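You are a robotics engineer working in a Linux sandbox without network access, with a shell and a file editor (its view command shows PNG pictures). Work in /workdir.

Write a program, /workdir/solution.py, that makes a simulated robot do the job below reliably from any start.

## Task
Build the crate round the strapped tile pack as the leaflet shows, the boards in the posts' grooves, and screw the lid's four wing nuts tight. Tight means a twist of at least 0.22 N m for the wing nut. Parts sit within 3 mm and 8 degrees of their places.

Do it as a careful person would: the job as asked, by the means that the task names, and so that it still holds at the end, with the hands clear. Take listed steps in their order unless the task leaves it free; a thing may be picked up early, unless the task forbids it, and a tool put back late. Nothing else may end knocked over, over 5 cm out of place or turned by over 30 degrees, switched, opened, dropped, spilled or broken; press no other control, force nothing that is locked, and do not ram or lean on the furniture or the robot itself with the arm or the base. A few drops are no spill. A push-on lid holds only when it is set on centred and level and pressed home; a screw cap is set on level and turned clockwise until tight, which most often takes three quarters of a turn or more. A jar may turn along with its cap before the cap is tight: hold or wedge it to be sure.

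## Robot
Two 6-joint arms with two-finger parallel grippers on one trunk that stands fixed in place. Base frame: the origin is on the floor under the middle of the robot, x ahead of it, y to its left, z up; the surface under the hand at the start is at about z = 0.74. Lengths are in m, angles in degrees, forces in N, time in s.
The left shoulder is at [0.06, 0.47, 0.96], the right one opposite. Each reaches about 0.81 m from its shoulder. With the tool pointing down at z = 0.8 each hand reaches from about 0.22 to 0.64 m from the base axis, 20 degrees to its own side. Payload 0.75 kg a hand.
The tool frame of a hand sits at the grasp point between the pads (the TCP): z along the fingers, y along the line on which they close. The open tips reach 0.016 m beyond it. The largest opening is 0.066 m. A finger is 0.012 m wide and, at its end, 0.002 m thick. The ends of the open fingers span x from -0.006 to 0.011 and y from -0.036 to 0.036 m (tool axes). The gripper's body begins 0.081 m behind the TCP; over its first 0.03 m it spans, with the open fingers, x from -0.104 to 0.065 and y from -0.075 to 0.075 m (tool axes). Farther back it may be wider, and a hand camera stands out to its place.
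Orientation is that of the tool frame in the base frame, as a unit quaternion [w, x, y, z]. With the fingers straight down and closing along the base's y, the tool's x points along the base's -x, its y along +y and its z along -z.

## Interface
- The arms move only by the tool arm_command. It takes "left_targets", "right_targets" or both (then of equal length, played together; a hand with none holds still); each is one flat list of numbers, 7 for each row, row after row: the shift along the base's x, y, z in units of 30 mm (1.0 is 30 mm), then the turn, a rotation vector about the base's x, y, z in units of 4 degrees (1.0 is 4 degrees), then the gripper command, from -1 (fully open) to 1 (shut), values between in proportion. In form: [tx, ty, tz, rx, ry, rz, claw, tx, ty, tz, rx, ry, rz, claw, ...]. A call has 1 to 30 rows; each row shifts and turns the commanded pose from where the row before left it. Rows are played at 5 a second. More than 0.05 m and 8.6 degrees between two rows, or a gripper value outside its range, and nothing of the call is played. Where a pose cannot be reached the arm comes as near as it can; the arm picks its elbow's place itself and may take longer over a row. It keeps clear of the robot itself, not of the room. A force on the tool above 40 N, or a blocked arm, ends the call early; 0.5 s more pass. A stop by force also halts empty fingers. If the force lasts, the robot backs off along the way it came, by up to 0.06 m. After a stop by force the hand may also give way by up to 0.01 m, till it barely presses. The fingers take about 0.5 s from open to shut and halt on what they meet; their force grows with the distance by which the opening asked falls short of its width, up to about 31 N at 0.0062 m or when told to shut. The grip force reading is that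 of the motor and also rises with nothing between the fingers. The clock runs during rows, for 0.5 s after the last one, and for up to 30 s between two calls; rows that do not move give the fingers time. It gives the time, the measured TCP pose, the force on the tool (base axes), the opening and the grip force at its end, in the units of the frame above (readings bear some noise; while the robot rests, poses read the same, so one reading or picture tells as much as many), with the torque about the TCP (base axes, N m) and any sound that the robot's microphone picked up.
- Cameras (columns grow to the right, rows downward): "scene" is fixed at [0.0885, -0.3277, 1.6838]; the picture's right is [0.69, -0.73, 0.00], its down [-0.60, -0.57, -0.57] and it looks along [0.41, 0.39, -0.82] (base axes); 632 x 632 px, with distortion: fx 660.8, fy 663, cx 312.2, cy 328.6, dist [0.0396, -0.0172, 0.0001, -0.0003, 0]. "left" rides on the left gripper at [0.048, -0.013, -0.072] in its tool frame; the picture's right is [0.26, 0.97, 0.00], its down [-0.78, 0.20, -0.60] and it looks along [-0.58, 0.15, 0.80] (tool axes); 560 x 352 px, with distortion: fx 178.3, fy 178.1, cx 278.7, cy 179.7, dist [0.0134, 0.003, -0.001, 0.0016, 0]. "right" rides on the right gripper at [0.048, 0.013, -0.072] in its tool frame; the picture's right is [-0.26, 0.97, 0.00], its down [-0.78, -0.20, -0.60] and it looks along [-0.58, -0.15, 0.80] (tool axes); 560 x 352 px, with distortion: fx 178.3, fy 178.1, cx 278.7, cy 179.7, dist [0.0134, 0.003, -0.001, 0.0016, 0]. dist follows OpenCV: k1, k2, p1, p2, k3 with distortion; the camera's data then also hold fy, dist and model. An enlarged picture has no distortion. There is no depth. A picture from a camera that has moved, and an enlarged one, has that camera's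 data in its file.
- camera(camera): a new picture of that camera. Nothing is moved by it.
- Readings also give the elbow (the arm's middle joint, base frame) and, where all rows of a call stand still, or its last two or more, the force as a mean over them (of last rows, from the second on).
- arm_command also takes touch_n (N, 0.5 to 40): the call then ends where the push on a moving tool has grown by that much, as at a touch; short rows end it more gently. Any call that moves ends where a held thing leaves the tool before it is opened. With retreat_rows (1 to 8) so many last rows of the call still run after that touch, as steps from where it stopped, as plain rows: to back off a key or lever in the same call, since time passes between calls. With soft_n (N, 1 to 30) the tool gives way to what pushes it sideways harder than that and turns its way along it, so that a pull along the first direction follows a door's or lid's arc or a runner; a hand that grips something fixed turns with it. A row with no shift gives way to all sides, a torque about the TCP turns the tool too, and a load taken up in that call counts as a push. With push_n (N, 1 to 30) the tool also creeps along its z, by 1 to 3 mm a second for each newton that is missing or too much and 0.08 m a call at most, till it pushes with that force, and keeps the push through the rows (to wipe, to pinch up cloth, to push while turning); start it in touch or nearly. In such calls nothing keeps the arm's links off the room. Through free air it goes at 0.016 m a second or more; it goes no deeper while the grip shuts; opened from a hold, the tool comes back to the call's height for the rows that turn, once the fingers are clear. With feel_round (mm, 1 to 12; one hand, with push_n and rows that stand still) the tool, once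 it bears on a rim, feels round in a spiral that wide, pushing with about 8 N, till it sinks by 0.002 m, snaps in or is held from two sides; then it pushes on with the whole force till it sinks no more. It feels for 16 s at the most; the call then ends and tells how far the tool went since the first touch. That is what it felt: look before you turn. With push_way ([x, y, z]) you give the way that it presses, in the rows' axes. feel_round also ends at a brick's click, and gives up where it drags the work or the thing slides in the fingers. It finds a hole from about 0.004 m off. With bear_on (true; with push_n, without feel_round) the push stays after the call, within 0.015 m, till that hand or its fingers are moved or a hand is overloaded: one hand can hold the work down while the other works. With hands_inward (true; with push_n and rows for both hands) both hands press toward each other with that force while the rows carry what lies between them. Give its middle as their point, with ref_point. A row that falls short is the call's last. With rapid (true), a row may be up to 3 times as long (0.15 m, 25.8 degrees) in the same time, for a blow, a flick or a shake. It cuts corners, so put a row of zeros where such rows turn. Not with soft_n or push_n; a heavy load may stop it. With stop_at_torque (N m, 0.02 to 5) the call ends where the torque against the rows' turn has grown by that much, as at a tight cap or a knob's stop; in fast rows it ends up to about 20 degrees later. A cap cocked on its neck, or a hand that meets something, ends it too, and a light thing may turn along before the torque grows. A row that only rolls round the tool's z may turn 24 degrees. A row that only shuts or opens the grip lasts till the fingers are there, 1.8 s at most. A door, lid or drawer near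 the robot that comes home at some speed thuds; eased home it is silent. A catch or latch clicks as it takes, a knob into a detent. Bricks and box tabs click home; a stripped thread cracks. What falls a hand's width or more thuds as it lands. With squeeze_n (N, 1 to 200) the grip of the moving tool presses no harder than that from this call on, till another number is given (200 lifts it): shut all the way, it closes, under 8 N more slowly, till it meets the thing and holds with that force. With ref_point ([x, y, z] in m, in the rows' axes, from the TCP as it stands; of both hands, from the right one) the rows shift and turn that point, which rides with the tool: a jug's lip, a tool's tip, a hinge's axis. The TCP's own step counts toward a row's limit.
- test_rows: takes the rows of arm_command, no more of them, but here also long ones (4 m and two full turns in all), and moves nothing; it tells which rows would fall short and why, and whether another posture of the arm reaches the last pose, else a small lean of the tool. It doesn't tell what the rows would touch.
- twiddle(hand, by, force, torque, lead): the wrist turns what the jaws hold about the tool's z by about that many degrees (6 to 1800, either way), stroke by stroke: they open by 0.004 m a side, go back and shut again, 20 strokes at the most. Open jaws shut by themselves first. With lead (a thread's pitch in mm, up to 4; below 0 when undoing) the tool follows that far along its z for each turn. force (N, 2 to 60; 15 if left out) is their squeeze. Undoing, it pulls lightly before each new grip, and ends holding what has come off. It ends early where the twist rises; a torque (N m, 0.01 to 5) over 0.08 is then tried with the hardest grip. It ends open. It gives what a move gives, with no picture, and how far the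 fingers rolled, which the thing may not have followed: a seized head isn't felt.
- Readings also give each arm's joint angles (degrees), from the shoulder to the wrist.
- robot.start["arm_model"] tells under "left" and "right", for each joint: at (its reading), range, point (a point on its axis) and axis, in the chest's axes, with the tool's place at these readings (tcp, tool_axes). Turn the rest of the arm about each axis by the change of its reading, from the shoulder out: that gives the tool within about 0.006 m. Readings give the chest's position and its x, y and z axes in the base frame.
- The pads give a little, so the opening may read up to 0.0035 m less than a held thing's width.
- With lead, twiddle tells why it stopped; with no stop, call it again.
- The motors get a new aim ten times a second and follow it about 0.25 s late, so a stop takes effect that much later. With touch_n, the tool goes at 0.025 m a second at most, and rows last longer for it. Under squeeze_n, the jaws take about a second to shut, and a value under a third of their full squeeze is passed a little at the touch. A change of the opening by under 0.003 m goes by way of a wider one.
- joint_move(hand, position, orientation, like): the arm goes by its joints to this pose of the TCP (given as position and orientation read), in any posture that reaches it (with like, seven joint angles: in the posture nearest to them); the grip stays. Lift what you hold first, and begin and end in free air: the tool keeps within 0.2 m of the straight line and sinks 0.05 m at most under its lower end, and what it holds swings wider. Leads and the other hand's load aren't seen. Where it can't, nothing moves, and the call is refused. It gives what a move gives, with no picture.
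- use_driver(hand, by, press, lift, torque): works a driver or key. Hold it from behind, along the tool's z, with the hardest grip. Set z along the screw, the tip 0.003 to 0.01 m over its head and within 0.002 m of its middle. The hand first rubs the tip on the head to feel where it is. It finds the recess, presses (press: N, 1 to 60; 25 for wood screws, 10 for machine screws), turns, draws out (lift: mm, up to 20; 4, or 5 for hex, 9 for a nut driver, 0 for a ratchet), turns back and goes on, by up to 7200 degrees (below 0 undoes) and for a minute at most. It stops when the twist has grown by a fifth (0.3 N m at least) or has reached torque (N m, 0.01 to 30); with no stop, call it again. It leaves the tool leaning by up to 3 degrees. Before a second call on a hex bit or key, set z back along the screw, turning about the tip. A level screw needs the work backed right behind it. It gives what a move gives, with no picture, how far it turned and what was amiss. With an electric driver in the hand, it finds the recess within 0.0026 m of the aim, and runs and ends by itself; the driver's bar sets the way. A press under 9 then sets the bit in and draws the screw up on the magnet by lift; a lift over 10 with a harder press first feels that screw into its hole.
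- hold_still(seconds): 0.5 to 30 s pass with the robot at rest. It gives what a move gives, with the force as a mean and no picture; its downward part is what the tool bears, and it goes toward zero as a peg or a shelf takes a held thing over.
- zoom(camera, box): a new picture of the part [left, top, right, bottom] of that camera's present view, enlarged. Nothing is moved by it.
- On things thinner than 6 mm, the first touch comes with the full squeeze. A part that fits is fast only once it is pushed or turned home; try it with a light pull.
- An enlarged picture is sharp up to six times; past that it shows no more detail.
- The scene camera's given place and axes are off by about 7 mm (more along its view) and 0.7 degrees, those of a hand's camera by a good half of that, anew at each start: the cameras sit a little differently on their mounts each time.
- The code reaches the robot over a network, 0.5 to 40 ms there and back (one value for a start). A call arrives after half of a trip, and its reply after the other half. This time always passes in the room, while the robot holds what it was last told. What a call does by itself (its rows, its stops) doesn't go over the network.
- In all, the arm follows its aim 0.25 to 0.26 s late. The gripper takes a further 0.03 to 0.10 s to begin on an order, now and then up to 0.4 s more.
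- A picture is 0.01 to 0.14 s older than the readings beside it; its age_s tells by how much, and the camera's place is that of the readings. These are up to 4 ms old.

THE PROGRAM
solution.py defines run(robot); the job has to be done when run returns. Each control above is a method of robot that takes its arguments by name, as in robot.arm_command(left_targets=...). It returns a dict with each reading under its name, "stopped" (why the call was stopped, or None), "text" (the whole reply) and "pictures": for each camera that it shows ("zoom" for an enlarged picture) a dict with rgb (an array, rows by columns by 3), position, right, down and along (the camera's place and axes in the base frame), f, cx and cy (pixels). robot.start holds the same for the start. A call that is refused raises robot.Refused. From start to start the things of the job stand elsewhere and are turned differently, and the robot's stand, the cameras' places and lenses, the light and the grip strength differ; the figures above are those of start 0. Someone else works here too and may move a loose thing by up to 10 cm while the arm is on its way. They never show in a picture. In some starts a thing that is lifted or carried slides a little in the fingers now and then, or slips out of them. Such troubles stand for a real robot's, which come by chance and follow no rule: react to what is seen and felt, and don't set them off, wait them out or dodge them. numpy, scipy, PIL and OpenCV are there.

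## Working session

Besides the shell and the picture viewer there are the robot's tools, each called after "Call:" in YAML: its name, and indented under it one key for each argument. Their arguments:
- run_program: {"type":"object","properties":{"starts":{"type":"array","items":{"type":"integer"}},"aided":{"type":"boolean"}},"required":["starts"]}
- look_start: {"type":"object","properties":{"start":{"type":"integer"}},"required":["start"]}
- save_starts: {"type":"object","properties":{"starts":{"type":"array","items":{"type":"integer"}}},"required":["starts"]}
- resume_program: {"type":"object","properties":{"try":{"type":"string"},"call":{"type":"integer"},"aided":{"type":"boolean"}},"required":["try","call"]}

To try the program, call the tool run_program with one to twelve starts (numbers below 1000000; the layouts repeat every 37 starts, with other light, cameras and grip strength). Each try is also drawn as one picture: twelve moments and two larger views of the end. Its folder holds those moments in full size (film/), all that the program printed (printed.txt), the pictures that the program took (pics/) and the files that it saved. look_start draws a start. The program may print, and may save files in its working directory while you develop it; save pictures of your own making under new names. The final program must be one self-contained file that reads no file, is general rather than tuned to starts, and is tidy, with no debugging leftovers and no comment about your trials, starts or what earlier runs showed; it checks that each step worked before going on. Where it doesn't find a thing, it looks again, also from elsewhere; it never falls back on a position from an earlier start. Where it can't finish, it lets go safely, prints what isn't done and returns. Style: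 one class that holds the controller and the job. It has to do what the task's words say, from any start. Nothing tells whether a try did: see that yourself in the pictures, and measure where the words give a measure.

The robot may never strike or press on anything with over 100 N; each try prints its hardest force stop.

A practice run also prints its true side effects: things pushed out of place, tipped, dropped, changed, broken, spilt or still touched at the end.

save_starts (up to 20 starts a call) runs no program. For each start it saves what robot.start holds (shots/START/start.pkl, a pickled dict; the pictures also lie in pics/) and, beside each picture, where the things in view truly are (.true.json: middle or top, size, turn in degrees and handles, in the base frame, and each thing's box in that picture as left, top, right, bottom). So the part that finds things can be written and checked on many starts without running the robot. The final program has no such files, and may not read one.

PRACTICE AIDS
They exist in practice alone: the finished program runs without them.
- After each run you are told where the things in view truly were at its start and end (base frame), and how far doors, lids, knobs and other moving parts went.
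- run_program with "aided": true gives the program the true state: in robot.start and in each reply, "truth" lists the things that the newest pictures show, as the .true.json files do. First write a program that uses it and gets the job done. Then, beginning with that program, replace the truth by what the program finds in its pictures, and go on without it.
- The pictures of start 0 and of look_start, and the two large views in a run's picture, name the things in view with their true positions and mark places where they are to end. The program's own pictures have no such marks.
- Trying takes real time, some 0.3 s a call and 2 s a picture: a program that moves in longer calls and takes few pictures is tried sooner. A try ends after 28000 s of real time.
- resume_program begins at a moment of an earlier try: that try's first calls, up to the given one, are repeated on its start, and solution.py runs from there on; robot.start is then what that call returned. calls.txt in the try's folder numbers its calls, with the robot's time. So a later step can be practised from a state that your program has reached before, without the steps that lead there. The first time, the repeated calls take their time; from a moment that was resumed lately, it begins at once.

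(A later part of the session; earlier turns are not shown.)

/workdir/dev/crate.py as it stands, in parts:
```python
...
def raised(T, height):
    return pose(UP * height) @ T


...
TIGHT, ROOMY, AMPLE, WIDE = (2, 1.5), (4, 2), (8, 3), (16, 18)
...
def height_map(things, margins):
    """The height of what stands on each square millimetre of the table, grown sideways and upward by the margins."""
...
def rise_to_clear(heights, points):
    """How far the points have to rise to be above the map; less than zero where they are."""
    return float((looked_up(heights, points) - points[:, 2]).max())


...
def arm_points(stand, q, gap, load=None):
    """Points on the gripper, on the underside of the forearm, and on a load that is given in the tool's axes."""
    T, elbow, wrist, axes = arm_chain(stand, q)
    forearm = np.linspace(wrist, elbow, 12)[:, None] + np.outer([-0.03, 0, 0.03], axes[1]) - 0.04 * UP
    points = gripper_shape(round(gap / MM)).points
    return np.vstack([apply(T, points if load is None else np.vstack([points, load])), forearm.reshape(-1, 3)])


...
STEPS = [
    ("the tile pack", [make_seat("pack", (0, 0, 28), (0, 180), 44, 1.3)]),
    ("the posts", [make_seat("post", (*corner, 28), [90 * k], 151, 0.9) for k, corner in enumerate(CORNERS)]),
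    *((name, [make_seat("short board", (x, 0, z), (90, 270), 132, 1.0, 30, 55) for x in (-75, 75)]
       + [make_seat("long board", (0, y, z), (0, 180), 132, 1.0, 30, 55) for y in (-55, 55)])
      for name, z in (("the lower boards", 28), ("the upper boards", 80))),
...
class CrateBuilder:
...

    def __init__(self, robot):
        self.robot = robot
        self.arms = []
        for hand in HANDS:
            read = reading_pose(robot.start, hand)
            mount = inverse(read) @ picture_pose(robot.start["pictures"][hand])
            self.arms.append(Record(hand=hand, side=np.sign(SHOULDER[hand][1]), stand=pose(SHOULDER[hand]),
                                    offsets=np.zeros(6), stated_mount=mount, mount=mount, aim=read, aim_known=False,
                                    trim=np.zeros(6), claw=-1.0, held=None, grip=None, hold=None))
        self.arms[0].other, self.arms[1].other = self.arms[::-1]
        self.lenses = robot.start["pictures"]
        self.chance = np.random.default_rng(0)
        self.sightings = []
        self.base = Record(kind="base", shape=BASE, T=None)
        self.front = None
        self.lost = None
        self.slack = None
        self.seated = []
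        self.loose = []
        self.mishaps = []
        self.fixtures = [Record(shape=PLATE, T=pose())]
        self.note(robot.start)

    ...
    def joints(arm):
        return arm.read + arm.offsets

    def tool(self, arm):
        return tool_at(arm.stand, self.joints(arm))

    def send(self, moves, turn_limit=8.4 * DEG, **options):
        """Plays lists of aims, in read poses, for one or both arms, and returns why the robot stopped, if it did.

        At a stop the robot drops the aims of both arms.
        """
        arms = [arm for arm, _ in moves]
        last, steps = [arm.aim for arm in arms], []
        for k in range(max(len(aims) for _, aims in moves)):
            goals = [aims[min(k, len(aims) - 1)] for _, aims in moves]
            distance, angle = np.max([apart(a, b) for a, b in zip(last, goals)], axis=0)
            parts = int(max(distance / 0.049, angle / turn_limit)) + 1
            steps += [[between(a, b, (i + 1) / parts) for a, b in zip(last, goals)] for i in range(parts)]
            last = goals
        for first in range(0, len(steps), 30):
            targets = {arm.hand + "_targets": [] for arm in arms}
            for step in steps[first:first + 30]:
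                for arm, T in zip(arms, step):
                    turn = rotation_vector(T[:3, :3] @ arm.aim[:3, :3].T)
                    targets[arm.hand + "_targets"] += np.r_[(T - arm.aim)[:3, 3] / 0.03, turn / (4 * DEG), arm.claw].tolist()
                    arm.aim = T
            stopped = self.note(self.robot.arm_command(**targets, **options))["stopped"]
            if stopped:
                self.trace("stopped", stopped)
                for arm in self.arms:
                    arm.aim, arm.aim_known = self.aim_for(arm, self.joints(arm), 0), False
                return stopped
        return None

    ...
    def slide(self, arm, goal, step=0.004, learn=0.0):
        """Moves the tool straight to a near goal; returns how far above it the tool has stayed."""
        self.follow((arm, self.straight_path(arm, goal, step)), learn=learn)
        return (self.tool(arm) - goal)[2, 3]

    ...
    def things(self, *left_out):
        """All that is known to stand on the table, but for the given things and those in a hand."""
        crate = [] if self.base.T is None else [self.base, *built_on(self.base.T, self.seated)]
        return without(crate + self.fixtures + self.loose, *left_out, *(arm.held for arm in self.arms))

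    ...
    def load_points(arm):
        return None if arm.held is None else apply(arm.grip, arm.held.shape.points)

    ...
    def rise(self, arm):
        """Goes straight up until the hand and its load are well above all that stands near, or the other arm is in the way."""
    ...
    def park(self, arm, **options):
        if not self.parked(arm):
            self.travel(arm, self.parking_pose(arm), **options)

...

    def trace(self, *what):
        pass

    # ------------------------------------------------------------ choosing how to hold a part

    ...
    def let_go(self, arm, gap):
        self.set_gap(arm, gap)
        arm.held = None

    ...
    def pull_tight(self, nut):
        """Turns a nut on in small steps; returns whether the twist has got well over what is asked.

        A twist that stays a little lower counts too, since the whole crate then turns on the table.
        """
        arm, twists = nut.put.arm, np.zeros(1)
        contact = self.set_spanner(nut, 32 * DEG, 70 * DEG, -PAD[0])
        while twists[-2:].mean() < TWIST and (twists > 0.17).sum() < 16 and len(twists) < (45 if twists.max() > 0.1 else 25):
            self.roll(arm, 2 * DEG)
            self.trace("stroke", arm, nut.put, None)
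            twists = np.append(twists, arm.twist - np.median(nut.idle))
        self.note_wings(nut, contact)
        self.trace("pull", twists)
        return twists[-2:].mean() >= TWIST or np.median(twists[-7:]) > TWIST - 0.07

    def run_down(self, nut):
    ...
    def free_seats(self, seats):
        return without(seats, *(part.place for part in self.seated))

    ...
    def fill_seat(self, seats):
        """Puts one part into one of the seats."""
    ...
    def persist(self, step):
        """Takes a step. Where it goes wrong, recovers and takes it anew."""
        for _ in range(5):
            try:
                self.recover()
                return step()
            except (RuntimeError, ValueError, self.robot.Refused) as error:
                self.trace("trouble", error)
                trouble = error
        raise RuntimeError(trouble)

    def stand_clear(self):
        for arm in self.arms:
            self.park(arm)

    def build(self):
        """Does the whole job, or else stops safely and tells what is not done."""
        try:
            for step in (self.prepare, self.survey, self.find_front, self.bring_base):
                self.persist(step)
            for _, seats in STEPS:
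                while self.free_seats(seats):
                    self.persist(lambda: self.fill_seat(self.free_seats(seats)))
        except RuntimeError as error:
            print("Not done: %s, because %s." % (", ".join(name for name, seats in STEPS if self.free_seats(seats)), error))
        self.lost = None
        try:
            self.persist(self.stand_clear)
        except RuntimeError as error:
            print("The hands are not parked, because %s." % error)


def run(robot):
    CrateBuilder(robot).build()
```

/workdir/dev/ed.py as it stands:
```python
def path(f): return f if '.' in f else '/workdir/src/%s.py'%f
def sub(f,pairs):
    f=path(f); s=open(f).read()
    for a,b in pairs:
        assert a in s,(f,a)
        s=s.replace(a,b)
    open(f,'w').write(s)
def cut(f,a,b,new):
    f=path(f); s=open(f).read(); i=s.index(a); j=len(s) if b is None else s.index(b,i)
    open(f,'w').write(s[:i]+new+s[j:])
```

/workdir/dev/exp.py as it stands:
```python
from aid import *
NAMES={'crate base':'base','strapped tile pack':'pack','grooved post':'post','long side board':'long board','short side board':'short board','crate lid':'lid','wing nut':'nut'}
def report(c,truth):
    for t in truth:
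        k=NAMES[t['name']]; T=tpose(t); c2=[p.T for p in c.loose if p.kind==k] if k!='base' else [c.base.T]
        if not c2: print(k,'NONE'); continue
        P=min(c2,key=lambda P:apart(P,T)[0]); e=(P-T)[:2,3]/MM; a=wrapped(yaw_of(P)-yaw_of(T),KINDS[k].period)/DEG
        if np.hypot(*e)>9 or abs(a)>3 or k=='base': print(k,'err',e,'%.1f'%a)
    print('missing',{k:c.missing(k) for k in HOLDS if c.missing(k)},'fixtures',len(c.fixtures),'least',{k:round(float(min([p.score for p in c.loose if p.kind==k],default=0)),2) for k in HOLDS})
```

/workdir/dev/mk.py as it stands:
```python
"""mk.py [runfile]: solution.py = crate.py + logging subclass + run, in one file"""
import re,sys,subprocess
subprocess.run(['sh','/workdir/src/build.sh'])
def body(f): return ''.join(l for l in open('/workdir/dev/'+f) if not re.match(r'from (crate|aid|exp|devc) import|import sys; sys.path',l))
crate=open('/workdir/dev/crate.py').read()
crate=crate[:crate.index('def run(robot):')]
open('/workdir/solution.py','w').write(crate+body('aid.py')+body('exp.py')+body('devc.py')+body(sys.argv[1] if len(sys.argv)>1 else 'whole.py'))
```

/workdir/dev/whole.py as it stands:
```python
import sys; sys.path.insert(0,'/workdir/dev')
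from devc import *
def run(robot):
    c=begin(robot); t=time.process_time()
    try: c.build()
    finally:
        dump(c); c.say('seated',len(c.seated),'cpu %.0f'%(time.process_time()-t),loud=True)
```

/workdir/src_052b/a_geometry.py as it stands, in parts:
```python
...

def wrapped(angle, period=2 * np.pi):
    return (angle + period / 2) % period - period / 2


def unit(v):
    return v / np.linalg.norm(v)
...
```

```bash
cd /workdir/runs; for d in 044_start24 044_start28 047_start10 047_start21 048_start70 049_start84 049_start89; do echo "== $d: $(tail -1 $d/log.txt | cut -c1-60)"; grep -B3 -A3 "slipped out" $d/log.txt | grep -v " over " | cut -c1-170; done
```

```text
== 044_start24: 1456 2125s seated 18 cpu 140
861 1142s shut 21.5
863 1144s grip right [-0.3  0.   0.6][-0.  -0.  -0.2] 0.57/0.27/138
865 1150s stopped stopped in row 2 (right hand): the held thing left the tool; the commanded pose is now the measured one
868 1158s TROUBLE the lid has slipped out of the fingers ['<lambda>', 'fill_seat', 'enter', 'errors_at_mouth', 'measure', 'check_grip', 'load', 'lose']
885 1180s stock lid [ 544.4 -120.1   -0.7] wide 0.48/0.01 close 0.43/0.00 n 0.72
899 1196s stock lid [ 523.3 -140.2  -90.7] wide 0.77/0.70 close 0.76/0.62 n 0.68
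900 1198s PLAN lid right tilt 20 [  0.   0. 132.] from [ 523.3 -140.2] short 0 cost 5.0
== 044_start28: 1292 1930s seated 18 cpu 142
204 272s align [[ 8.2 -0.8  2. ] [ 8.1 -1.6  4.4]]
204 272s TROUBLE the pack has slid in the fingers ['<lambda>', 'fill_seat', 'enter', 'insist_on_grip']
209 290s stopped stopped in row 4 (left hand): the held thing left the tool; the commanded pose is now the measured one
211 292s TROUBLE the pack has slipped out of the fingers ['empty_hands', 'set_down', 'check_grip', 'load', 'lose']
215 295s stock pack [601.4 470.8  -4.1] wide 0.56/0.50 close 0.54/0.44 n 0.67
215 295s PLAN pack left tilt 20 [ 0.  0. 28.] from [601.4 470.8] short 0 cost 4.3
217 298s refit pack [0.8 1.2 0.8][ 0.6 -0.2  0.5] 0.49/0.40/351
== 047_start10: 1666 2262s seated 16 cpu 294
1211 1716s align [[-3.9 -3.6 -6. ]]
1212 1721s TROUBLE the nut has not taken the thread ['<lambda>', 'fill_seat', 'start_nut']
1215 1730s stopped stopped in row 30 (left hand): the held thing left the tool; the commanded pose is now the measured one
1218 1742s TROUBLE the nut has slipped out of the fingers ['empty_hands', 'set_down', 'check_grip', 'load', 'lose']
1222 1750s stock nut [426.3  10.2  42.7] wide 0.33/0.25 close 0.22/0.06 n 0.95
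1225 1752s stock nut [501.2 280.9 -62.5] wide 0.22/0.02 close 0.20/0.02 n 0.55
1228 1754s stock nut [487.   55.   31.8] wide 0.27/0.14 close 0.16/0.00 n 0.95
== 047_start21: 989 1430s seated 15 cpu 158
215 293s shut 23.7
217 295s grip left [ 0.8 -0.1  0.3][-0.1 -0.6 -0.2] 0.72/0.59/228
221 306s stopped stopped in row 9 (left hand): the held thing left the tool; the commanded pose is now the measured one
224 318s TROUBLE the pack has slipped out of the fingers ['<lambda>', 'fill_seat', 'enter', 'errors_at_mouth', 'measure', 'check_grip', 'load', 'lose']
234 328s stock pack [484.9 305.9  10.8] wide 0.66/0.54 close 0.65/0.48 n 0.34
237 337s PLAN pack left tilt 10 [ 0.  0. 28.] from [484.9 305.9] short 0 cost 4.2
239 344s refit pack [-1.9  0.1  1. ][-0.2 -0.2  0.4] 0.55/0.27/181
== 048_start70: 1458 2096s seated 18 cpu 131
755 1042s refit lid [ 0.5 -0.1 -0.2][-0.1 -0.1  0.1] 0.57/0.44/206
756 1044s grasp [ 0.1 -1.7 -0.9]
757 1045s shut 21.3
758 1047s TROUBLE the lid has slipped out of the fingers ['<lambda>', 'fill_seat', 'pick', 'check_grip', 'load', 'lose']
762 1052s stock lid [ 465.9 -386.7  -79.5] wide 0.89/0.85 close 0.90/0.86 n 0.51
762 1052s PLAN lid right tilt 10 [  0.   0. 132.] from [ 465.9 -386.7] short 0 cost 3.3
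764 1058s refit lid [-0.   0.4  0.5][-0.2 -0.1 -0.2] 0.62/0.50/218
== 049_start84: 1339 1901s seated 18 cpu 145
128 148s shut 23.8
130 150s grip left [ 1.  -0.   0.4][ 0.  -0.6 -0.1] 0.53/0.40/317
132 158s stopped stopped in row 6 (left hand): the held thing left the tool; the commanded pose is now the measured one
136 174s TROUBLE the pack has slipped out of the fingers ['<lambda>', 'fill_seat', 'enter', 'errors_at_mouth', 'measure', 'check_grip', 'load', 'lose']
148 192s stock pack [507.2 382.6   7.7] wide 0.72/0.68 close 0.71/0.67 n 0.66
150 199s PLAN pack left tilt 20 [ 0.  0. 28.] from [507.2 382.6] short 0 cost 4.3
152 202s refit pack [-0.5 -0.2  1. ][-0.2  0.1 -0. ] 0.55/0.47/347
== 049_start89: 1517 2228s seated 18 cpu 190
851 1177s shut 21.4
853 1179s grip right [-0.6  0.1  1.1][-0.1 -0.   0.1] 0.57/0.28/116
855 1186s stopped stopped in row 9 (right hand): the held thing left the tool; the commanded pose is now the measured one
858 1196s TROUBLE the lid has slipped out of the fingers ['<lambda>', 'fill_seat', 'enter', 'errors_at_mouth', 'measure', 'check_grip', 'load', 'lose']
876 1220s stock lid [ 514.3 -240.    84.2] wide 0.82/0.00 close 0.83/0.71 n 0.45
877 1224s PLAN lid right tilt 0 [  0.   0. 132.] from [ 514.3 -240. ] short 0 cost 2.6
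879 1229s refit lid [-1.5  0.5  0.3][-0.1  0.2 -0.1] 0.61/0.28/216
```

```bash
cd /workdir/src; cat b_shapes.py; cat build.sh
```

```text
# ---------------------------------------------------------------- shapes of the parts (given in mm)

def rectangle(x0, x1, y0, y1):
    return [(x0, y0), (x1, y0), (x1, y1), (x0, y1)]


def prism(corners, z0, z1):
    """Edges of an upright prism."""
    sides = list(zip(corners, corners[1:] + corners[:1]))
    return [(*a, z, *b, z) for a, b in sides for z in (z0, z1)] + [(*a, z0, *a, z1) for a in corners]


def circle(x, y, z, radius, count=16):
    """A level circle as short tangents."""
    angles = np.arange(count) * 2 * np.pi / count
    return [(x + radius * c + 0.1 * s, y + radius * s - 0.1 * c, z, x + radius * c - 0.1 * s, y + radius * s + 0.1 * c, z)
            for c, s in zip(np.cos(angles), np.sin(angles))]


def solid(x0, x1, y0, y1, z0, z1):
    return min(x0, x1), min(y0, y1), min(z0, z1), max(x0, x1), max(y0, y1), max(z0, z1)


def box_corners(low, high):
    return np.array(list(itertools.product(*zip(low, high))))


def measured(points, tangents, solids, rods):
    low, high = solids[:, :3].min(0), solids[:, 3:].max(0)
    return Record(points=points, tangents=tangents, solids=solids, rods=rods, low=low, high=high,
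                  centre=(low + high) / 2, radius=np.linalg.norm(high - low) / 2, corners=box_corners(low, high))


def make_shape(edges, solids, spacing, rods=()):
    """Points along the edges with their directions, the solid boxes, and upright cylinders (x, y, z0, z1, r)."""
    edges = np.array(edges, float) * MM
    span = edges[:, 3:] - edges[:, :3]
    length = np.linalg.norm(span, axis=1)
    counts = np.maximum(1, np.round(length / (spacing * MM))).astype(int)
    index = np.repeat(np.arange(len(edges)), counts)
    share = np.concatenate([(np.arange(n) + 0.5) / n for n in counts])
    return measured(edges[index, :3] + span[index] * share[:, None], (span / length[:, None])[index],
                    np.array(solids, float) * MM, np.array(rods, float).reshape(-1, 5) * MM)


def joined(things):
    """One shape from things that stand square to each other; the first one gives the rods."""
    boxes = [apply(thing.T, thing.shape.solids.reshape(-1, 2, 3)) for thing in things]
    return measured(np.vstack([apply(thing.T, thing.shape.points) for thing in things]),
                    np.vstack([thing.shape.tangents @ thing.T[:3, :3].T for thing in things]),
                    np.vstack([np.c_[box.min(1), box.max(1)] for box in boxes]), things[0].shape.rods)


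def base_shape():
    edges = (prism(rectangle(-100, 100, -80, 80), 16.5, 27.9) + prism(rectangle(-58.5, 58.5, -21, 21), 28, 43.8)
             + prism(rectangle(-50.7, 50.7, -13.1, 13.1), 28, 43.8))
    solids, rods = [solid(-100, 100, -80, 80, 16.5, 27.9)], []
    for a in (-1, 1):
        edges += prism(rectangle(a * 59.6, a * 92.3, -79.8, 79.8), 0, 16.5)
        solids += [solid(a * 59.6, a * 92.3, -79.8, 79.8, 0, 16.5), solid(-58.5, 58.5, a * 13.1, a * 21, 27, 43.8),
                   solid(a * 50.7, a * 58.5, -21, 21, 27, 43.8)]
        for b in (-1, 1):
            x, y = 75 * a, 55 * b
            bracket = [(-8, 15.7), (15.7, 15.7), (15.7, -8), (18.4, -8), (18.4, 18.4), (-8, 18.4)]
            edges += prism([(x + a * u, y + b * v) for u, v in bracket], 28, 35.5) + circle(x, y, 151, 3, 8)
            solids += [solid(x - 2.6, x + 2.6, y - 2.6, y + 2.6, 28, 150.9),
                       solid(x - 8 * a, x + 18.4 * a, y + 15.7 * b, y + 18.4 * b, 27, 35.5),
                       solid(x + 15.7 * a, x + 18.4 * a, y - 8 * b, y + 18.4 * b, 27, 35.5)]
            rods.append((x, y, 28, 149, 3.7))
    return make_shape(edges, solids, 3, rods)


def rod_end_shape(x, y):
    """The end of one of the base's rods, which stands out above the lid."""
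    return make_shape(circle(x, y, 151, 3, 24), [solid(x - 2.6, x + 2.6, y - 2.6, y + 2.6, 140, 150.9)], 1, [(x, y, 140, 149.5, 3.7)])


def post_shape():
    """The grooves are in the +x and +y faces."""
    corners = [(-15, -15), (15, -15), (15, -4.6), (8, -4.6), (8, 4.6), (15, 4.6),
               (15, 15), (4.6, 15), (4.6, 8), (-4.6, 8), (-4.6, 15), (-15, 15)]
    edges = prism(corners, 0, 104) + circle(0, 0, 104, 4.5) + circle(0, 0, 0, 4.5)
    return make_shape(edges, [solid(-15, 8, -15, 8, 0, 104), solid(-15, 15, -15, -4.6, 0, 104),
                              solid(-15, -4.6, -15, 15, 0, 104), solid(4.6, 15, 4.6, 15, 0, 104)], 2.5)


def notches_shape():
    """The edges on a post's top that tell its four sides apart."""
    ends = [(15, -4.6, 8, -4.6), (8, -4.6, 8, 4.6), (8, 4.6, 15, 4.6), (-15, -4.6, -15, 4.6)]
    edges = [edge for x0, y0, x1, y1 in ends for edge in ((x0, y0, 104, x1, y1, 104), (y0, x0, 104, y1, x1, 104))]
    return make_shape(edges, [solid(-15, 15, -15, 15, 102, 104)], 1)


def board_shape(length, chamfer=1.2):
    low, high = np.array([-length / 2, -4, 0]), np.array([length / 2, 4, 52])
    edges, solids = [], []
    for inset in chamfer * (1 - np.eye(3)):
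        corners = box_corners(low + inset, high - inset)
        edges += [(*a, *b) for a, b in itertools.combinations(corners, 2) if (a != b).sum() == 1 and inset[a != b] > 0]
        solids.append((*corners[0], *corners[-1]))
    return make_shape(edges, solids, 2.5)


def rack_shape():
    """The stretch of a rack that holds one board."""
    solids = [solid(-30, 30, -20, 20, 0, 8), solid(-30, 30, -10.6, -4.6, 0, 22), solid(-30, 30, 4.6, 10.6, 0, 22)]
    return make_shape(prism(rectangle(-30, 30, -20, 20), 0, 8), solids, 4)


def pack_shape():
    edges = prism(rectangle(-49.3, 49.3, -11.7, 11.7), 0, 99.7)
    for x in (-30, -22, 22, 30):
        edges += [(x, -12, 100, x, 12, 100), (x, -12, 0, x, -12, 100), (x, 12, 0, x, 12, 100)]
    return make_shape(edges, [solid(-49.3, 49.3, -11.7, 11.7, 0, 99.7)], 3)


def lid_shape():
    edges = prism(rectangle(-94.8, 94.8, -74.8, 74.8), 0.2, 7.9) + prism(rectangle(-34.5, 34.5, -10.8, 10.8), 8, 31.7)
    for x, y in itertools.product((-75, 75), (-55, 55)):
        edges += circle(x, y, 8, 4.9)
    return make_shape(edges, [solid(-94.8, 94.8, -74.8, 74.8, 0.2, 7.9), solid(-34.5, 34.5, -10.8, 10.8, 7, 31.7)], 3)


def nut_shape():
    """The wings stand out along x."""
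    edges, solids = circle(0, 0, 8.5, 4.25, 20) + circle(0, 0, 8.5, 8.9, 28), [solid(-6.3, 6.3, -6.3, 6.3, 0, 8.4)]
    wing = [(6.3, 8.5), (12.5, 19.7), (17, 19.7), (19, 16), (19, 10)]
    for a in (-1, 1):
        edges += [(a * x0, y, z0, a * x1, y, z1) for (x0, z0), (x1, z1) in zip(wing, wing[1:]) for y in (-2.1, 2.1)]
        edges += [(a * 19, -2.1, 16, a * 19, 2.1, 16)]
        solids += [solid(a * 6.4, a * 12.5, -2.1, 2.1, 3, 9.5), solid(a * 12.5, a * 17, -2.1, 2.1, 7, 19.7),
                   solid(a * 10, a * 19, -2.1, 2.1, 9, 15), solid(-3, 3, 0, a * 8.3, 0, 8.4)]
    return make_shape(edges, solids, 1.2)


def leaflet_shape():
    def on_face(y, up):
        return up * 0.52, y, up * 0.854

    edges = [(*on_face(-y, up), *on_face(y, up)) for y, up in ((211, 1), (203, 96), (203, 184), (203, 271), (211, 301))]
    edges += [(*on_face(y, 0), *on_face(y, 301)) for y in (-211, 211)]
    return make_shape(edges, [solid(up * 0.52 + 2, 313 - up * 0.52, -210, 210, 0, up * 0.854) for up in range(10, 299, 16)], 8)


def plate_shape():
    """The robot's own plate and the feet of the arms on it, with the room that the robot keeps round them, in the base frame."""
    feet = [(60, y, 836, 960, 105) for y in (-470, 470)]
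    return make_shape([(180, -600, 835, 180, 600, 835)], [solid(0, 181, -600, 600, 760, 836)], 100, feet)


@functools.lru_cache(maxsize=None)
def gripper_shape(opening):
    """The gripper in the tool's axes, with the fingers that many mm apart."""
    profile = [(16, -3, 8, 2), (8, -6, 9, 6), (0, -9, 10, 10), (-10, -14, 12.5, 15), (-20, -19, 15, 20),
               (-30, -24, 18, 25), (-42, -31, 27, 28), (-56, -31, 27, 28), (-73, -25, 19, 28)]
    levels = np.r_[np.arange(16, -32, -4), -37, -44, -56, -73]
    x0, x1, thick = (np.interp(-levels, [-row[0] for row in profile], [row[k] for row in profile]) for k in (1, 2, 3))
    solids = [solid(x0[k], x1[k], side * opening / 2, side * (opening / 2 + thick[k]), levels[k], levels[k - 1])
              for k in range(1, len(levels)) for side in (-1, 1)]
    edges = [edge for box in solids for edge in prism(rectangle(box[0], box[3], box[1], box[4]), box[2], box[5])[1:8:2]]
    body = [solid(-26, 18, -75, 75, -100, -73), solid(15, 66, -25, 25, -95, -73), solid(-43, 20, -32, 32, -230, -100),
            solid(-116, -40, -28, 28, -140, -97)]
    for x0, y0, z0, x1, y1, z1 in body:
        edges += prism(rectangle(x0, x1, y0, y1), z0, z1) + [(x, y0, z1, x, y1, z1) for x in np.arange(x0 + 11, x1, 11)]
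    return make_shape(edges, solids + body, 7)
cd /workdir/src; cat [a-z]_*.py > ../dev/crate.py
```

```bash
cd /workdir/src; cat c_vision.py
```

```text
# ---------------------------------------------------------------- fitting shapes to pictures

def make_view(picture, camera, screens=(), doubt=None):
    """An undistorted picture with its gradients, the camera's pose and its doubt, and the things that hide parts of it."""
    lab = cv2.cvtColor(picture["rgb"].astype(np.float32) / 255, cv2.COLOR_RGB2Lab)
    gx, gy = gradients(lab)
    return Record(rgb=picture["rgb"], lab=lab, gx=gx, gy=gy, camera=camera, doubt=doubt, screens=list(screens),
                  focal=picture["f"], middle=np.array([picture["cx"], picture["cy"]]), size=np.array(lab.shape[1::-1]))


def gradients(lab):
    smooth = cv2.GaussianBlur(lab, (0, 0), 0.6)
    return cv2.Sobel(smooth, -1, 1, 0, scale=1 / 8), cv2.Sobel(smooth, -1, 0, 1, scale=1 / 8)


def pixels(view, points):
    """Pixels of points that are given in the camera's axes."""
    return view.middle + view.focal * points[..., :2] / np.maximum(points[..., 2:], 1e-3)


def blocked(points, eye, solids, shrink):
    """Which sight lines from the eye to the points pass through one of the boxes."""
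    ray = points - eye
    ray[np.abs(ray) < 1e-9] = 1e-9
    t0 = (solids[None, :, :3] + shrink - eye) / ray[:, None]
    t1 = (solids[None, :, 3:] - shrink - eye) / ray[:, None]
    near, far = np.minimum(t0, t1).max(2), np.maximum(t0, t1).min(2)
    return ((near < far) & (near < 1) & (near > 0)).any(1)


def outline(shape, eye):
    """Edge points and directions of a shape, with the flanks of its cylinders as seen from the eye."""
    points, tangents = [shape.points], [shape.tangents]
    for x, y, z0, z1, radius in shape.rods:
        way = eye[:2] - [x, y]
        flank = np.arccos(min(radius / np.hypot(*way), 1))
        heights = np.arange(z1 - MM, z0, -2.5 * MM)
        for a in np.arctan2(way[1], way[0]) + np.array([-flank, flank]):
            points.append(np.c_[np.tile([x + radius * np.cos(a), y + radius * np.sin(a)], (len(heights), 1)), heights])
            tangents.append(np.tile(UP, (len(heights), 1)))
    return np.vstack(points), np.vstack(tangents)


def seen_edges(view, shape, T, others=()):
    """The edge points of a shape at T that the view shows: their places, pixels and normals in the picture."""
    M = inverse(view.camera) @ T
    eye = inverse(M)[:3, 3]
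    points, tangents = outline(shape, eye)
    local = apply(M, points)
    uv = pixels(view, local)
    along = pixels(view, local + tangents @ M[:3, :3].T * 1e-4) - uv
    length = np.linalg.norm(along, axis=1) + 1e-12
    keep = (local[:, 2] > 0.01) & (uv > 2).all(1) & (uv < view.size - 3).all(1)
    keep &= length * local[:, 2] > 0.15e-4 * view.focal
    keep[keep] = ~blocked(points[keep], eye, shape.solids, 0.15 * MM)
    for other in itertools.chain(view.screens, others):
        N = inverse(other.T) @ T
        start, end = apply(N, eye), apply(N, shape.centre)
        share = np.clip((other.shape.centre - start) @ (end - start) / ((end - start) @ (end - start)), 0, 1)
        if np.linalg.norm(start + share * (end - start) - other.shape.centre) < other.shape.radius + shape.radius:
            keep[keep] = ~blocked(apply(N, points[keep]), start, other.shape.solids, 0.0)
    normals = np.c_[-along[:, 1], along[:, 0]] / length[:, None]
    return Record(points=points[keep], local=local[keep], uv=uv[keep], normals=normals[keep], R=M[:3, :3])


def edge_peaks(view, seen, reach):
    """Offsets and strengths of the picture's edges along the normals of the seen points."""
    steps = np.arange(-reach - 1, reach + 2)
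    grid = (seen.uv[:, None] + seen.normals[:, None] * steps[None, :, None]).astype(np.float32)
    gx, gy = (cv2.remap(g, grid, None, cv2.INTER_LINEAR) for g in (view.gx, view.gy))
    nx, ny = seen.normals[:, 0, None, None], seen.normals[:, 1, None, None]
    across, along = np.linalg.norm(gx * nx + gy * ny, axis=2), np.linalg.norm(gy * nx - gx * ny, axis=2)
    before, here, after = across[:, :-2], across[:, 1:-1], across[:, 2:]
    peak = (here >= before) & (here > after)
    offsets = steps[1:-1] + np.where(peak, 0.5 * (before - after) / np.minimum(before - 2 * here + after, -1e-6), 0)
    strength = np.maximum(here - 1.5 * along[:, 1:-1], 0) * peak
    return offsets, strength ** 2 / (strength ** 2 + 4)


def edge_matches(view, thing, others, reach):
    """The edges within reach of a thing's outline, and how the outline moves with the thing and with the camera."""
    seen = seen_edges(view, thing.shape, thing.T, others)
    if not len(seen.points):
        return None
    n, local = seen.normals, seen.local
    slope = np.c_[n, -(n * local[:, :2]).sum(1) / local[:, 2]] * view.focal / local[:, 2:]
    own, scale = slope @ seen.R, view.focal / np.median(local[:, 2])
    width = int(np.clip(np.ceil(reach * scale), 2, 40))
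    offset, strength = edge_peaks(view, seen, width)
    levers, facing = seen.points - thing.shape.centre, own[:, :2] ** 2 / (own ** 2).sum(1, keepdims=True)
    return Record(by_thing=np.c_[own, np.cross(levers, own)], offset=offset, strength=strength,
                  sides=np.c_[facing * (levers[:, :2] > 0), facing * (levers[:, :2] < 0)],
                  by_camera=-np.c_[slope, np.cross(local, slope)], width=width, blur=max(0.8, 0.25 * MM * scale))


def fit_things(views, things, reaches=(4, 2, 1, 0.6), others=()):
    """Moves things, and the cameras that are in doubt, until the things' edges lie on those of the views.

    A thing's spread is how far it may lie from where it was: three shifts and three turns about its middle, in its own
    axes. Each fit has the pose, the count of its edge points in view, the share of them that were found (score), that
    share on its weakest side, and the information matrix.
    """
    fits = [Record(shape=thing.shape, T=thing.T) for thing in things]
    views = [Record(**vars(view)) for view in views]
    doubt = next((view.doubt for view in views if view.doubt is not None), np.ones(6))
    stiffness = 1 / np.concatenate([thing.spread for thing in things] + [doubt]) ** 2
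    moved = np.zeros(len(stiffness))
    for reach in reaches:
        matches = []
        for view, (k, fit) in itertools.product(views, enumerate(fits)):
            match = edge_matches(view, fit, [*others, *fits[:k], *fits[k + 1:]], reach * MM)
            if match:
                match.thing, match.J = k, np.zeros((len(match.offset), len(moved)))
                match.J[:, 6 * k:6 * k + 6] = match.by_thing
                match.J[:, -6:] = match.by_camera * (view.doubt is not None)
                matches.append(match)
        x = np.zeros(len(moved))
        for narrowing in np.geomspace(0.6, 0.15, 6):
            information, pull = np.diag(stiffness), -stiffness * moved
            for m in matches:
                sigma = max(0.5, m.width * narrowing)
                weight = m.strength * np.exp(-(m.offset - (m.J @ x)[:, None]) ** 2 / (2 * sigma ** 2))
                total = weight.sum(1)
                trust = total / (total + 0.3) / (4 * sigma ** 2)
                information += m.J.T @ (m.J * trust[:, None])
                pull += m.J.T @ (trust * (weight * m.offset).sum(1) / (total + 1e-9))
            x = np.linalg.solve(information, pull)
        moved += x
        for fit, step in zip(fits, x.reshape(-1, 6)):
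            fit.T = fit.T @ pose(fit.shape.centre) @ small_pose(step) @ pose(-fit.shape.centre)
        for view in views:
            view.camera = view.camera @ small_pose(x[-6:] * (view.doubt is not None))
    for k, fit in enumerate(fits):
        own = [m for m in matches if m.thing == k]
        found = np.concatenate([[], *((m.strength * np.exp(-(m.offset - (m.J @ x)[:, None]) ** 2 / (2 * m.blur ** 2))).max(1) for m in own)])
        sides = np.vstack([np.zeros((0, 4)), *(m.sides for m in own)])
        fit.count, fit.score, fit.weakest = len(found), found.sum() / max(len(found), 1), (found @ sides / (sides.sum(0) + 1)).min()
        fit.information, fit.views = information[6 * k:6 * k + 6, 6 * k:6 * k + 6], views
    return fits


def fit_shape(views, shape, T, spread, reaches=(4, 2, 1, 0.6), others=()):
    return fit_things(views, [Record(shape=shape, T=T, spread=spread)], reaches, others)[0]


def best_fit(views, shape, starts, spread, reaches, others=(), good=0.58):
    """The best of the fits from several poses; that from the first is taken if it is good or nearly the best."""
    first = fit_shape(views, shape, starts[0], spread, reaches, others)
    if first.score > good:
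        return first
    rest = max((fit_shape(views, shape, T, spread, reaches, others) for T in starts[1:]), key=lambda fit: fit.score, default=first)
    return rest if rest.score > first.score + 0.06 else first


def fit_together(views, things, others):
    """Fits things to close views. The second one is tried from other poses too, as its edges can be mistaken for each other."""
    fits, part = fit_things(views, things, (4, 2, 1, 0.6, 0.4), others), things[1]
    first, middle = fits[1], pose(part.shape.centre)
    steady = [Record(**{**vars(view), "doubt": None}) for view in first.views]
    changes = [(-7, 0), (7, 0), *itertools.product((-3.5, 0, 3.5), (-3, 0, 3))]
    starts = [part.T @ middle @ pose(UP * z * MM, turn_y(pitch * DEG)) @ inverse(middle) for z, pitch in changes]
    better = best_fit(steady, part.shape, [first.T, *starts], part.spread, (2, 0.8), [*others, fits[0], *fits[2:]], 0.5)
    starts = [better.T @ pose([x * MM, 0, 0]) for x in (0, -3.5, 3.5, -7, 7, -10.5, 10.5, -14, 14) if abs(x * MM) < part.shape.high[0] / 3]
    better = best_fit(steady, part.shape, starts, part.spread, (2, 0.8), [*others, fits[0], *fits[2:]], 0.5 if better.weakest > 0.2 else 1)
    distance, angle = apart(better.T @ middle, first.T @ middle)
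    if distance < MM and angle < DEG:
        return fits
    things = [Record(shape=thing.shape, T=fit.T, spread=thing.spread) for thing, fit in zip(things, [fits[0], better, *fits[2:]])]
    return max(fits, fit_things(first.views, things, (1.5, 1, 0.6, 0.4), others), key=lambda fits: fits[1].score)


def round_about(T, distance):
    """A pose, and eight more at that distance round it on the level."""
    return [T] + [pose(distance * turn_z(k * np.pi / 4)[0]) @ T for k in range(8)]


def spread_of(shift, height, tilt, yaw):
    """A spread from mm and degrees."""
    return np.array([shift * MM, shift * MM, height * MM, tilt * DEG, tilt * DEG, yaw * DEG])


def edge_layers(gx, gy, blur):
    """For eight directions, how much more edge there is near each pixel than round about."""
    layers, xx, xy, yy = [], (gx * gx).sum(2), (gx * gy).sum(2), (gy * gy).sum(2)
    for k in range(8):
        c, s = np.float32(np.cos(k * np.pi / 8)), np.float32(np.sin(k * np.pi / 8))
        across = np.clip(c * c * xx + 2 * c * s * xy + s * s * yy, 0, xx + yy)
        g = np.maximum(np.sqrt(across) - 1.5 * np.sqrt(xx + yy - across), 0)
        edge = cv2.GaussianBlur(cv2.dilate(g * g / (g * g + 9), np.ones((3, 3))), (0, 0), blur)
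        layers.append(edge - 0.7 * cv2.blur(edge, (31, 31)))
    return np.array(layers)


def layer_of(normals):
    return np.round(np.arctan2(normals[:, 1], normals[:, 0]) / (np.pi / 8)).astype(int) % 8


def slid_poses(view, shape, T, radius, others=(), count=3):
    """The poses, turned about the camera by up to radius pixels, at which the shape lies best on the picture."""
    seen = seen_edges(view, shape, T, others)
    if not len(seen.points):
        return []
    layers = np.pad(edge_layers(view.gx, view.gy, 2.0), ((0, 0), (radius, radius), (radius, radius)))
    votes = np.zeros((2 * radius + 1,) * 2, np.float32)
    for (u, v), k in zip(np.round(seen.uv).astype(int), layer_of(seen.normals)):
        votes += layers[k, v:v + 2 * radius + 1, u:u + 2 * radius + 1]
    rows, columns = np.nonzero(votes == cv2.dilate(votes, np.ones((9, 9))))
    start, poses = seen.uv.mean(0) - view.middle, []
    for i in np.argsort(-votes[rows, columns])[:count]:
        end = start + [columns[i] - radius, rows[i] - radius]
        turn = np.cross(unit(np.r_[start, view.focal]), unit(np.r_[end, view.focal]))
        poses.append(view.camera @ pose(R=rotation(turn)) @ inverse(view.camera) @ T)
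    return poses


# ---------------------------------------------------------------- searching pictures for parts

def make_kind(shape, number, period, cell, least, colour=None, spots=(), foot=0.0, heading=0.0):
    """A kind of part: how many there are, the turn after which it looks the same, and how it is recognised.

    cell is the grain of the search in mm, least the lowest score that counts, spots are places of the given colour.
    """
    return Record(shape=shape, number=number, period=period * DEG, cell=cell * MM, least=least, colour=colour,
                  spots=np.array(spots, float).reshape(-1, 3) * MM, foot=foot * MM, heading=heading)


KINDS = {
    "base": make_kind(base_shape(), 1, 180, 2.5, 0.45, "wood", [(0, 50, 28), (0, -50, 28)]),
    "leaflet": make_kind(leaflet_shape(), 1, 60, 5, 0.35),
    "lid": make_kind(lid_shape(), 1, 180, 2.5, 0.45, "wood", [(60, 0, 8), (-60, 0, 8)]),
    "pack": make_kind(pack_shape(), 1, 180, 1.5, 0.4, "green", [(12, 0, 100), (-12, 0, 100)]),
    "post": make_kind(post_shape(), 4, 360, 1, 0.45, "wood", [(-9, -9, 104), (10, -10, 104), (-10, 10, 104)]),
    "long board": make_kind(board_shape(132), 4, 180, 1.3, 0.33, "wood", [(x, 0, 52) for x in (-58, -20, 20, 58)], 8),
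    "short board": make_kind(board_shape(92), 4, 180, 1.3, 0.33, "wood", [(x, 0, 52) for x in (-38, 0, 38)], 8),
    "nut": make_kind(nut_shape(), 4, 180, 0.9, 0.3, "grey", [(0, 0, 8.5), (0, 6, 8.5), (0, -6, 8.5)]),
}
BASE, RACK, PLATE, NOTCHES = KINDS["base"].shape, rack_shape(), plate_shape(), notches_shape()
CRATE = make_shape(prism(rectangle(-100, 100, -80, 80), 0, 170), [solid(-100, 100, -80, 80, 0, 170)], 10)


def colour_mask(lab, colour):
    richness = np.hypot(lab[..., 1], lab[..., 2]) / (lab[..., 0] + 16)
    if colour == "wood":
        return (richness > 0.24) & (lab[..., 2] > lab[..., 1])
    return lab[..., 1] < -1 if colour == "green" else richness < 0.27


def top_edges(shape, cell):
    """The level edges that show from above, thinned out, as points and normals for each of the main heights."""
    p, boxes = shape.points[:, None], shape.solids
    under = ((p[..., :2] > boxes[:, :2] - 0.5 * MM) & (p[..., :2] < boxes[:, 3:5] + 0.5 * MM)).all(2)
    keep = (np.abs(shape.tangents[:, 2]) < 0.01) & ~(under & (boxes[:, 5] > p[..., 2] + 2 * MM)).any(1)
    points, normals = shape.points[keep], shape.tangents[keep] @ turn_z(np.pi / 2)
    levels = np.round(points[:, 2] / (2 * cell))
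    heights, counts = np.unique(levels, return_counts=True)
    stride = int(np.ceil(len(points) / 90))
    return [(points[levels == z][::stride], normals[levels == z][::stride]) for z in heights[counts > 0.1 * len(points)]]


def from_above(view, image, height, low, cell, size):
    """What the picture shows of a level plane, on a grid whose columns and rows run along x and y."""
    M = inverse(view.camera)
    K = np.array([[view.focal, 0, view.middle[0]], [0, view.focal, view.middle[1]], [0, 0, 1]])
    H = K @ np.c_[M[:3, :2] * cell, apply(M, [*low, height])]
    return cv2.warpPerspective(image, H, size, flags=cv2.INTER_LINEAR | cv2.WARP_INVERSE_MAP)


def likely_poses(view, kind, area, taken=(), count=8):
    """The places and turns on the table, within an area (low and high corner), where the view looks most like the kind."""
    shape, cell, z = kind.shape, kind.cell, TABLE + kind.foot
    rays = np.c_[(box_corners((0, 0), view.size) - view.middle) / view.focal, np.ones(4)] @ view.camera[:3, :3].T
    spots = view.camera[:2, 3] + rays[:, :2] * (view.camera[2, 3] - z) / np.maximum(-rays[:, 2:], 0.05)
    low, high = np.maximum(area[0], spots.min(0) - 0.05), np.minimum(area[1], spots.max(0) + 0.05)
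    if (high - low).min() < 4 * cell:
        return []
    border = int(np.hypot(*np.maximum(shape.high, -shape.low)[:2]) / cell) + 2
    columns, rows = ((high - low) / cell).astype(int).tolist()
    grid = (low - border * cell, cell, (columns + 2 * border, rows + 2 * border))
    shrink = cell * view.focal / np.linalg.norm(view.camera[:3, 3] - [*(low + high) / 2, z])
    lab = cv2.GaussianBlur(view.lab, (0, 0), max(0.3, 0.4 * shrink))

    def shifted(image, points):
        return [image[..., v:v + rows:2, u:u + columns:2] for u, v in np.round(points[:, :2] / cell).astype(int) + border]

    templates = []
    for points, normals in top_edges(shape, cell):
        inside = cv2.erode(from_above(view, np.ones(lab.shape[:2], np.uint8), z + points[0, 2], *grid), np.ones((7, 7)))
        gx, gy = (g * inside[..., None] for g in gradients(from_above(view, lab, z + points[0, 2], *grid)))
        templates.append((points, normals, edge_layers(gx, gy, 1.0)))
    free = np.ones(grid[2][::-1], np.uint8)
    if kind.colour:
        painted = colour_mask(from_above(view, lab, z + kind.spots[0, 2], *grid), kind.colour)
        free = cv2.dilate(painted.astype(np.uint8), np.ones((3, 3)))
    for thing in taken:
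        footprint = (apply(thing.T, thing.shape.corners)[:, :2] - grid[0]) / cell
        cv2.fillConvexPoly(free, cv2.convexHull(footprint.astype(np.int32)), 0)
    yaws = kind.heading + np.linspace(-0.5, 0.5, int(kind.period * border / 2.5), endpoint=False) * kind.period
    best, best_yaw = np.zeros((2, (rows + 1) // 2, (columns + 1) // 2), np.float32)
    for yaw in yaws:
        R, votes = turn_z(yaw).T, np.zeros_like(best)
        for points, normals, layers in templates:
            for piece, k in zip(shifted(layers, points @ R), layer_of(normals @ R)):
                votes += piece[k]
        for piece in shifted(free, kind.spots @ R):
            votes *= piece
        best_yaw[votes > best] = yaw
        best = np.maximum(best, votes)
    floor = max(0.4 * best.max(), 0.1 * sum(len(points) for points, _, _ in templates))
    v, u = np.nonzero((best == cv2.dilate(best, np.ones((7, 7)))) & (best > floor))
    return [raised(on_table(*(low + 2 * cell * np.array([u[i], v[i]])), best_yaw[v[i], u[i]]), kind.foot)
            for i in np.argsort(-best[v, u])[:count]]


def overlapping(a, b):
    """Whether the middle or an end of one thing lies over the footprint of the other."""
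    for one, other in ((a, b), (b, a)):
        probes = one.shape.centre + np.outer([-0.3, 0, 0.3], [one.shape.high[0] - one.shape.low[0], 0, 0])
        p = apply(inverse(other.T) @ one.T, probes)[:, :2]
        if ((p > other.shape.low[:2] - 4 * MM) & (p < other.shape.high[:2] + 4 * MM)).all(1).any():
            return True
    return False


def find_parts(view, kind, number, area, known=(), slack=1.0):
    """Up to that many places, apart from the known things, where a part of the kind may stand; the likeliest first.

    slack widens the heights and tilts allowed, for cameras whose poses are less sure.
    """
    spread, grain = spread_of(8, 1.5 * slack, 0.4 * slack, 8), kind.cell / MM
    fits = [fit_shape([view], kind.shape, T, spread, (3 * grain * slack, 3 * grain, 2 * grain, grain, 0.6), known)
            for T in likely_poses(view, kind, area, known, number + 3)]
    chosen, size = [], len(kind.shape.points)
    for fit in sorted(fits, key=lambda fit: -fit.score * fit.count / (fit.count + 0.1 * size)):
        if (fit.score > 0.7 * kind.least and fit.count > min(0.15 * size, 150)
                and not any(overlapping(fit, other) for other in [*known, *chosen])):
            chosen.append(fit)
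    return chosen[:number]


def closest_fit(view, kind, starts, others, reaches):
    """The fit of a part that stands at about one of the poses or, if it is a post, is turned from there by quarter turns."""
    fit = best_fit([view], kind.shape, starts, spread_of(4, 1, 0.5, 4), reaches, others)
    if kind is KINDS["post"]:
        turns = [fit.T @ pose(R=turn_z(k * np.pi / 2)) for k in range(4)]
        T = max(turns, key=lambda T: fit_shape([view], NOTCHES, T, spread_of(0.2, 0.2, 0.1, 0.3), (0.6,), others).score)
        fit = fit_shape([view], kind.shape, T, spread_of(2, 1, 0.5, 2), reaches[-2:], others)
    return fit
```

```bash
cd /workdir/dev; python3 - <<'E'
from ed import *
sub('h_job',[("""        self.trace("pull", twists)
""","""        self.trace("pull", twists)
        nut.part.twist = max(twists[-2:].mean(), np.median(twists[-7:]))
"""),
("""            except (RuntimeError, ValueError, self.robot.Refused) as error:
                self.trace("trouble", error)
""","""            except (RuntimeError, ValueError, IndexError, cv2.error, self.robot.Refused) as error:
                self.trace("trouble", error)
                print("A step is broken off, because %s." % error)
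"""),
])
cut('h_job','    def stand_clear(self):','def run(robot):','''    def stand_clear(self):
        for arm in self.arms:
            self.park(arm)

    def abandon(self, arm):
        """Lowers a part that could not be put away onto whatever lies under it, and lets it go."""
        points = arm_points(arm.stand, self.joints(arm), arm.gap, self.load_points(arm))
        self.slide(arm, raised(self.tool(arm), rise_to_clear(height_map(self.things(), TIGHT), points)), 0.006)
        self.let_go(arm, arm.hold.opening)
        self.rise(arm)

    def build(self):
        """Does the whole job, or else stops safely and tells what is not done."""
        try:
            for step in (self.prepare, self.survey, self.find_front, self.bring_base):
                self.persist(step)
            for _, seats in STEPS:
                while self.free_seats(seats):
                    self.persist(lambda: self.fill_seat(self.free_seats(seats)))
            twists = ", ".join("%.2f" % part.twist for part in self.seated if part.kind == "nut")
            print("The crate is built. The wing nuts took twists of %s N m." % twists)
        except RuntimeError as error:
            print("Not done: %s, because %s." % (", ".join(name for name, seats in STEPS if self.free_seats(seats)), error))
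        self.lost = None
        try:
            self.persist(self.stand_clear)
        except RuntimeError as error:
            print("The hands are not parked, because %s." % error)
            for arm in self.arms:
                if arm.held:
                    self.abandon(arm)


''')
E
cat > final.py <<'E'
"""final.py: solution.py = crate.py without tracing; lists unused names"""
import re,ast,subprocess,collections,sys
subprocess.run(['sh','/workdir/src/build.sh'])
s=open('/workdir/dev/crate.py').read()
s=s.replace('\n    def trace(self, *what):\n        pass\n','')
s=''.join(l for l in s.splitlines(True) if 'self.trace(' not in l)
out=sys.argv[1] if len(sys.argv)>1 else '/workdir/solution.py'
open(out,'w').write(s)
tree=ast.parse(s); words=collections.Counter(re.findall(r'[A-Za-z_]\w*',s))
loads=collections.Counter([n.id for n in ast.walk(tree) if isinstance(n,ast.Name) and isinstance(n.ctx,ast.Load)]+[n.attr for n in ast.walk(tree) if isinstance(n,ast.Attribute) and isinstance(n.ctx,ast.Load)])
for n in ast.walk(tree):
    if isinstance(n,(ast.FunctionDef,ast.ClassDef)) and not loads[n.name] and n.name not in('run','__init__'): print('unused def',n.name)
    if isinstance(n,ast.Attribute) and isinstance(n.ctx,ast.Store) and not loads[n.attr]: print('unused attr',n.attr,n.lineno)
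    if isinstance(n,ast.Call) and getattr(n.func,'id','')=='Record':
        for k in n.keywords:
            if k.arg and not any(isinstance(m,ast.Attribute) and m.attr==k.arg and isinstance(m.ctx,ast.Load) for m in ast.walk(tree)): print('unused field',k.arg,n.lineno)
    if isinstance(n,ast.FunctionDef):
        L={m.id for m in ast.walk(n) if isinstance(m,ast.Name) and isinstance(m.ctx,ast.Load)}
        for v in {m.id for m in ast.walk(n) if isinstance(m,ast.Name) and isinstance(m.ctx,ast.Store)}|{a.arg for a in n.args.args}:
            if v not in L and v not in('_','self'): print('unused local',v,'in',n.name)
for n in tree.body:
    if isinstance(n,ast.Assign):
        for m in ast.walk(n):
            if isinstance(m,ast.Name) and isinstance(m.ctx,ast.Store) and not loads[m.id]: print('unused global',m.id)
print(len(s.splitlines()),'lines; longest',max(map(len,s.splitlines())))
E
python3 final.py /tmp/final_check.py; python3 mk.py whole.py; python3 -c "import ast;ast.parse(open('/workdir/solution.py').read())"
```

```text
unused def wrapped
unused field rgb 352
2110 lines; longest 145
```

```bash
cd /workdir/dev; grep -n "wrapped" aid.py exp.py devc.py whole.py | head -3; python3 - <<'E'
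from ed import *
sub('a_geometry',[("""def wrapped(angle, period=2 * np.pi):
    return (angle + period / 2) % period - period / 2


""","")])
s=open('aid.py').read()
if 'def wrapped' not in s: open('aid.py','a').write("\ndef wrapped(angle, period=2 * np.pi):\n    return (angle + period / 2) % period - period / 2\n")
sub('final.py',[("out=sys.argv","s=s.replace('Record(rgb=picture[\"rgb\"], lab=lab,','Record(lab=lab,')\nout=sys.argv")])
E
python3 final.py /tmp/final_check.py; python3 mk.py whole.py; cd /workdir; python3 -c "import solution; print(solution.run)"; cp -r src src_053
```

```text
exp.py:7:        P=min(c2,key=lambda P:apart(P,T)[0]); e=(P-T)[:2,3]/MM; a=wrapped(yaw_of(P)-yaw_of(T),KINDS[k].period)/DEG
2106 lines; longest 145
<function run at 0x7fcc32a66c00>
```

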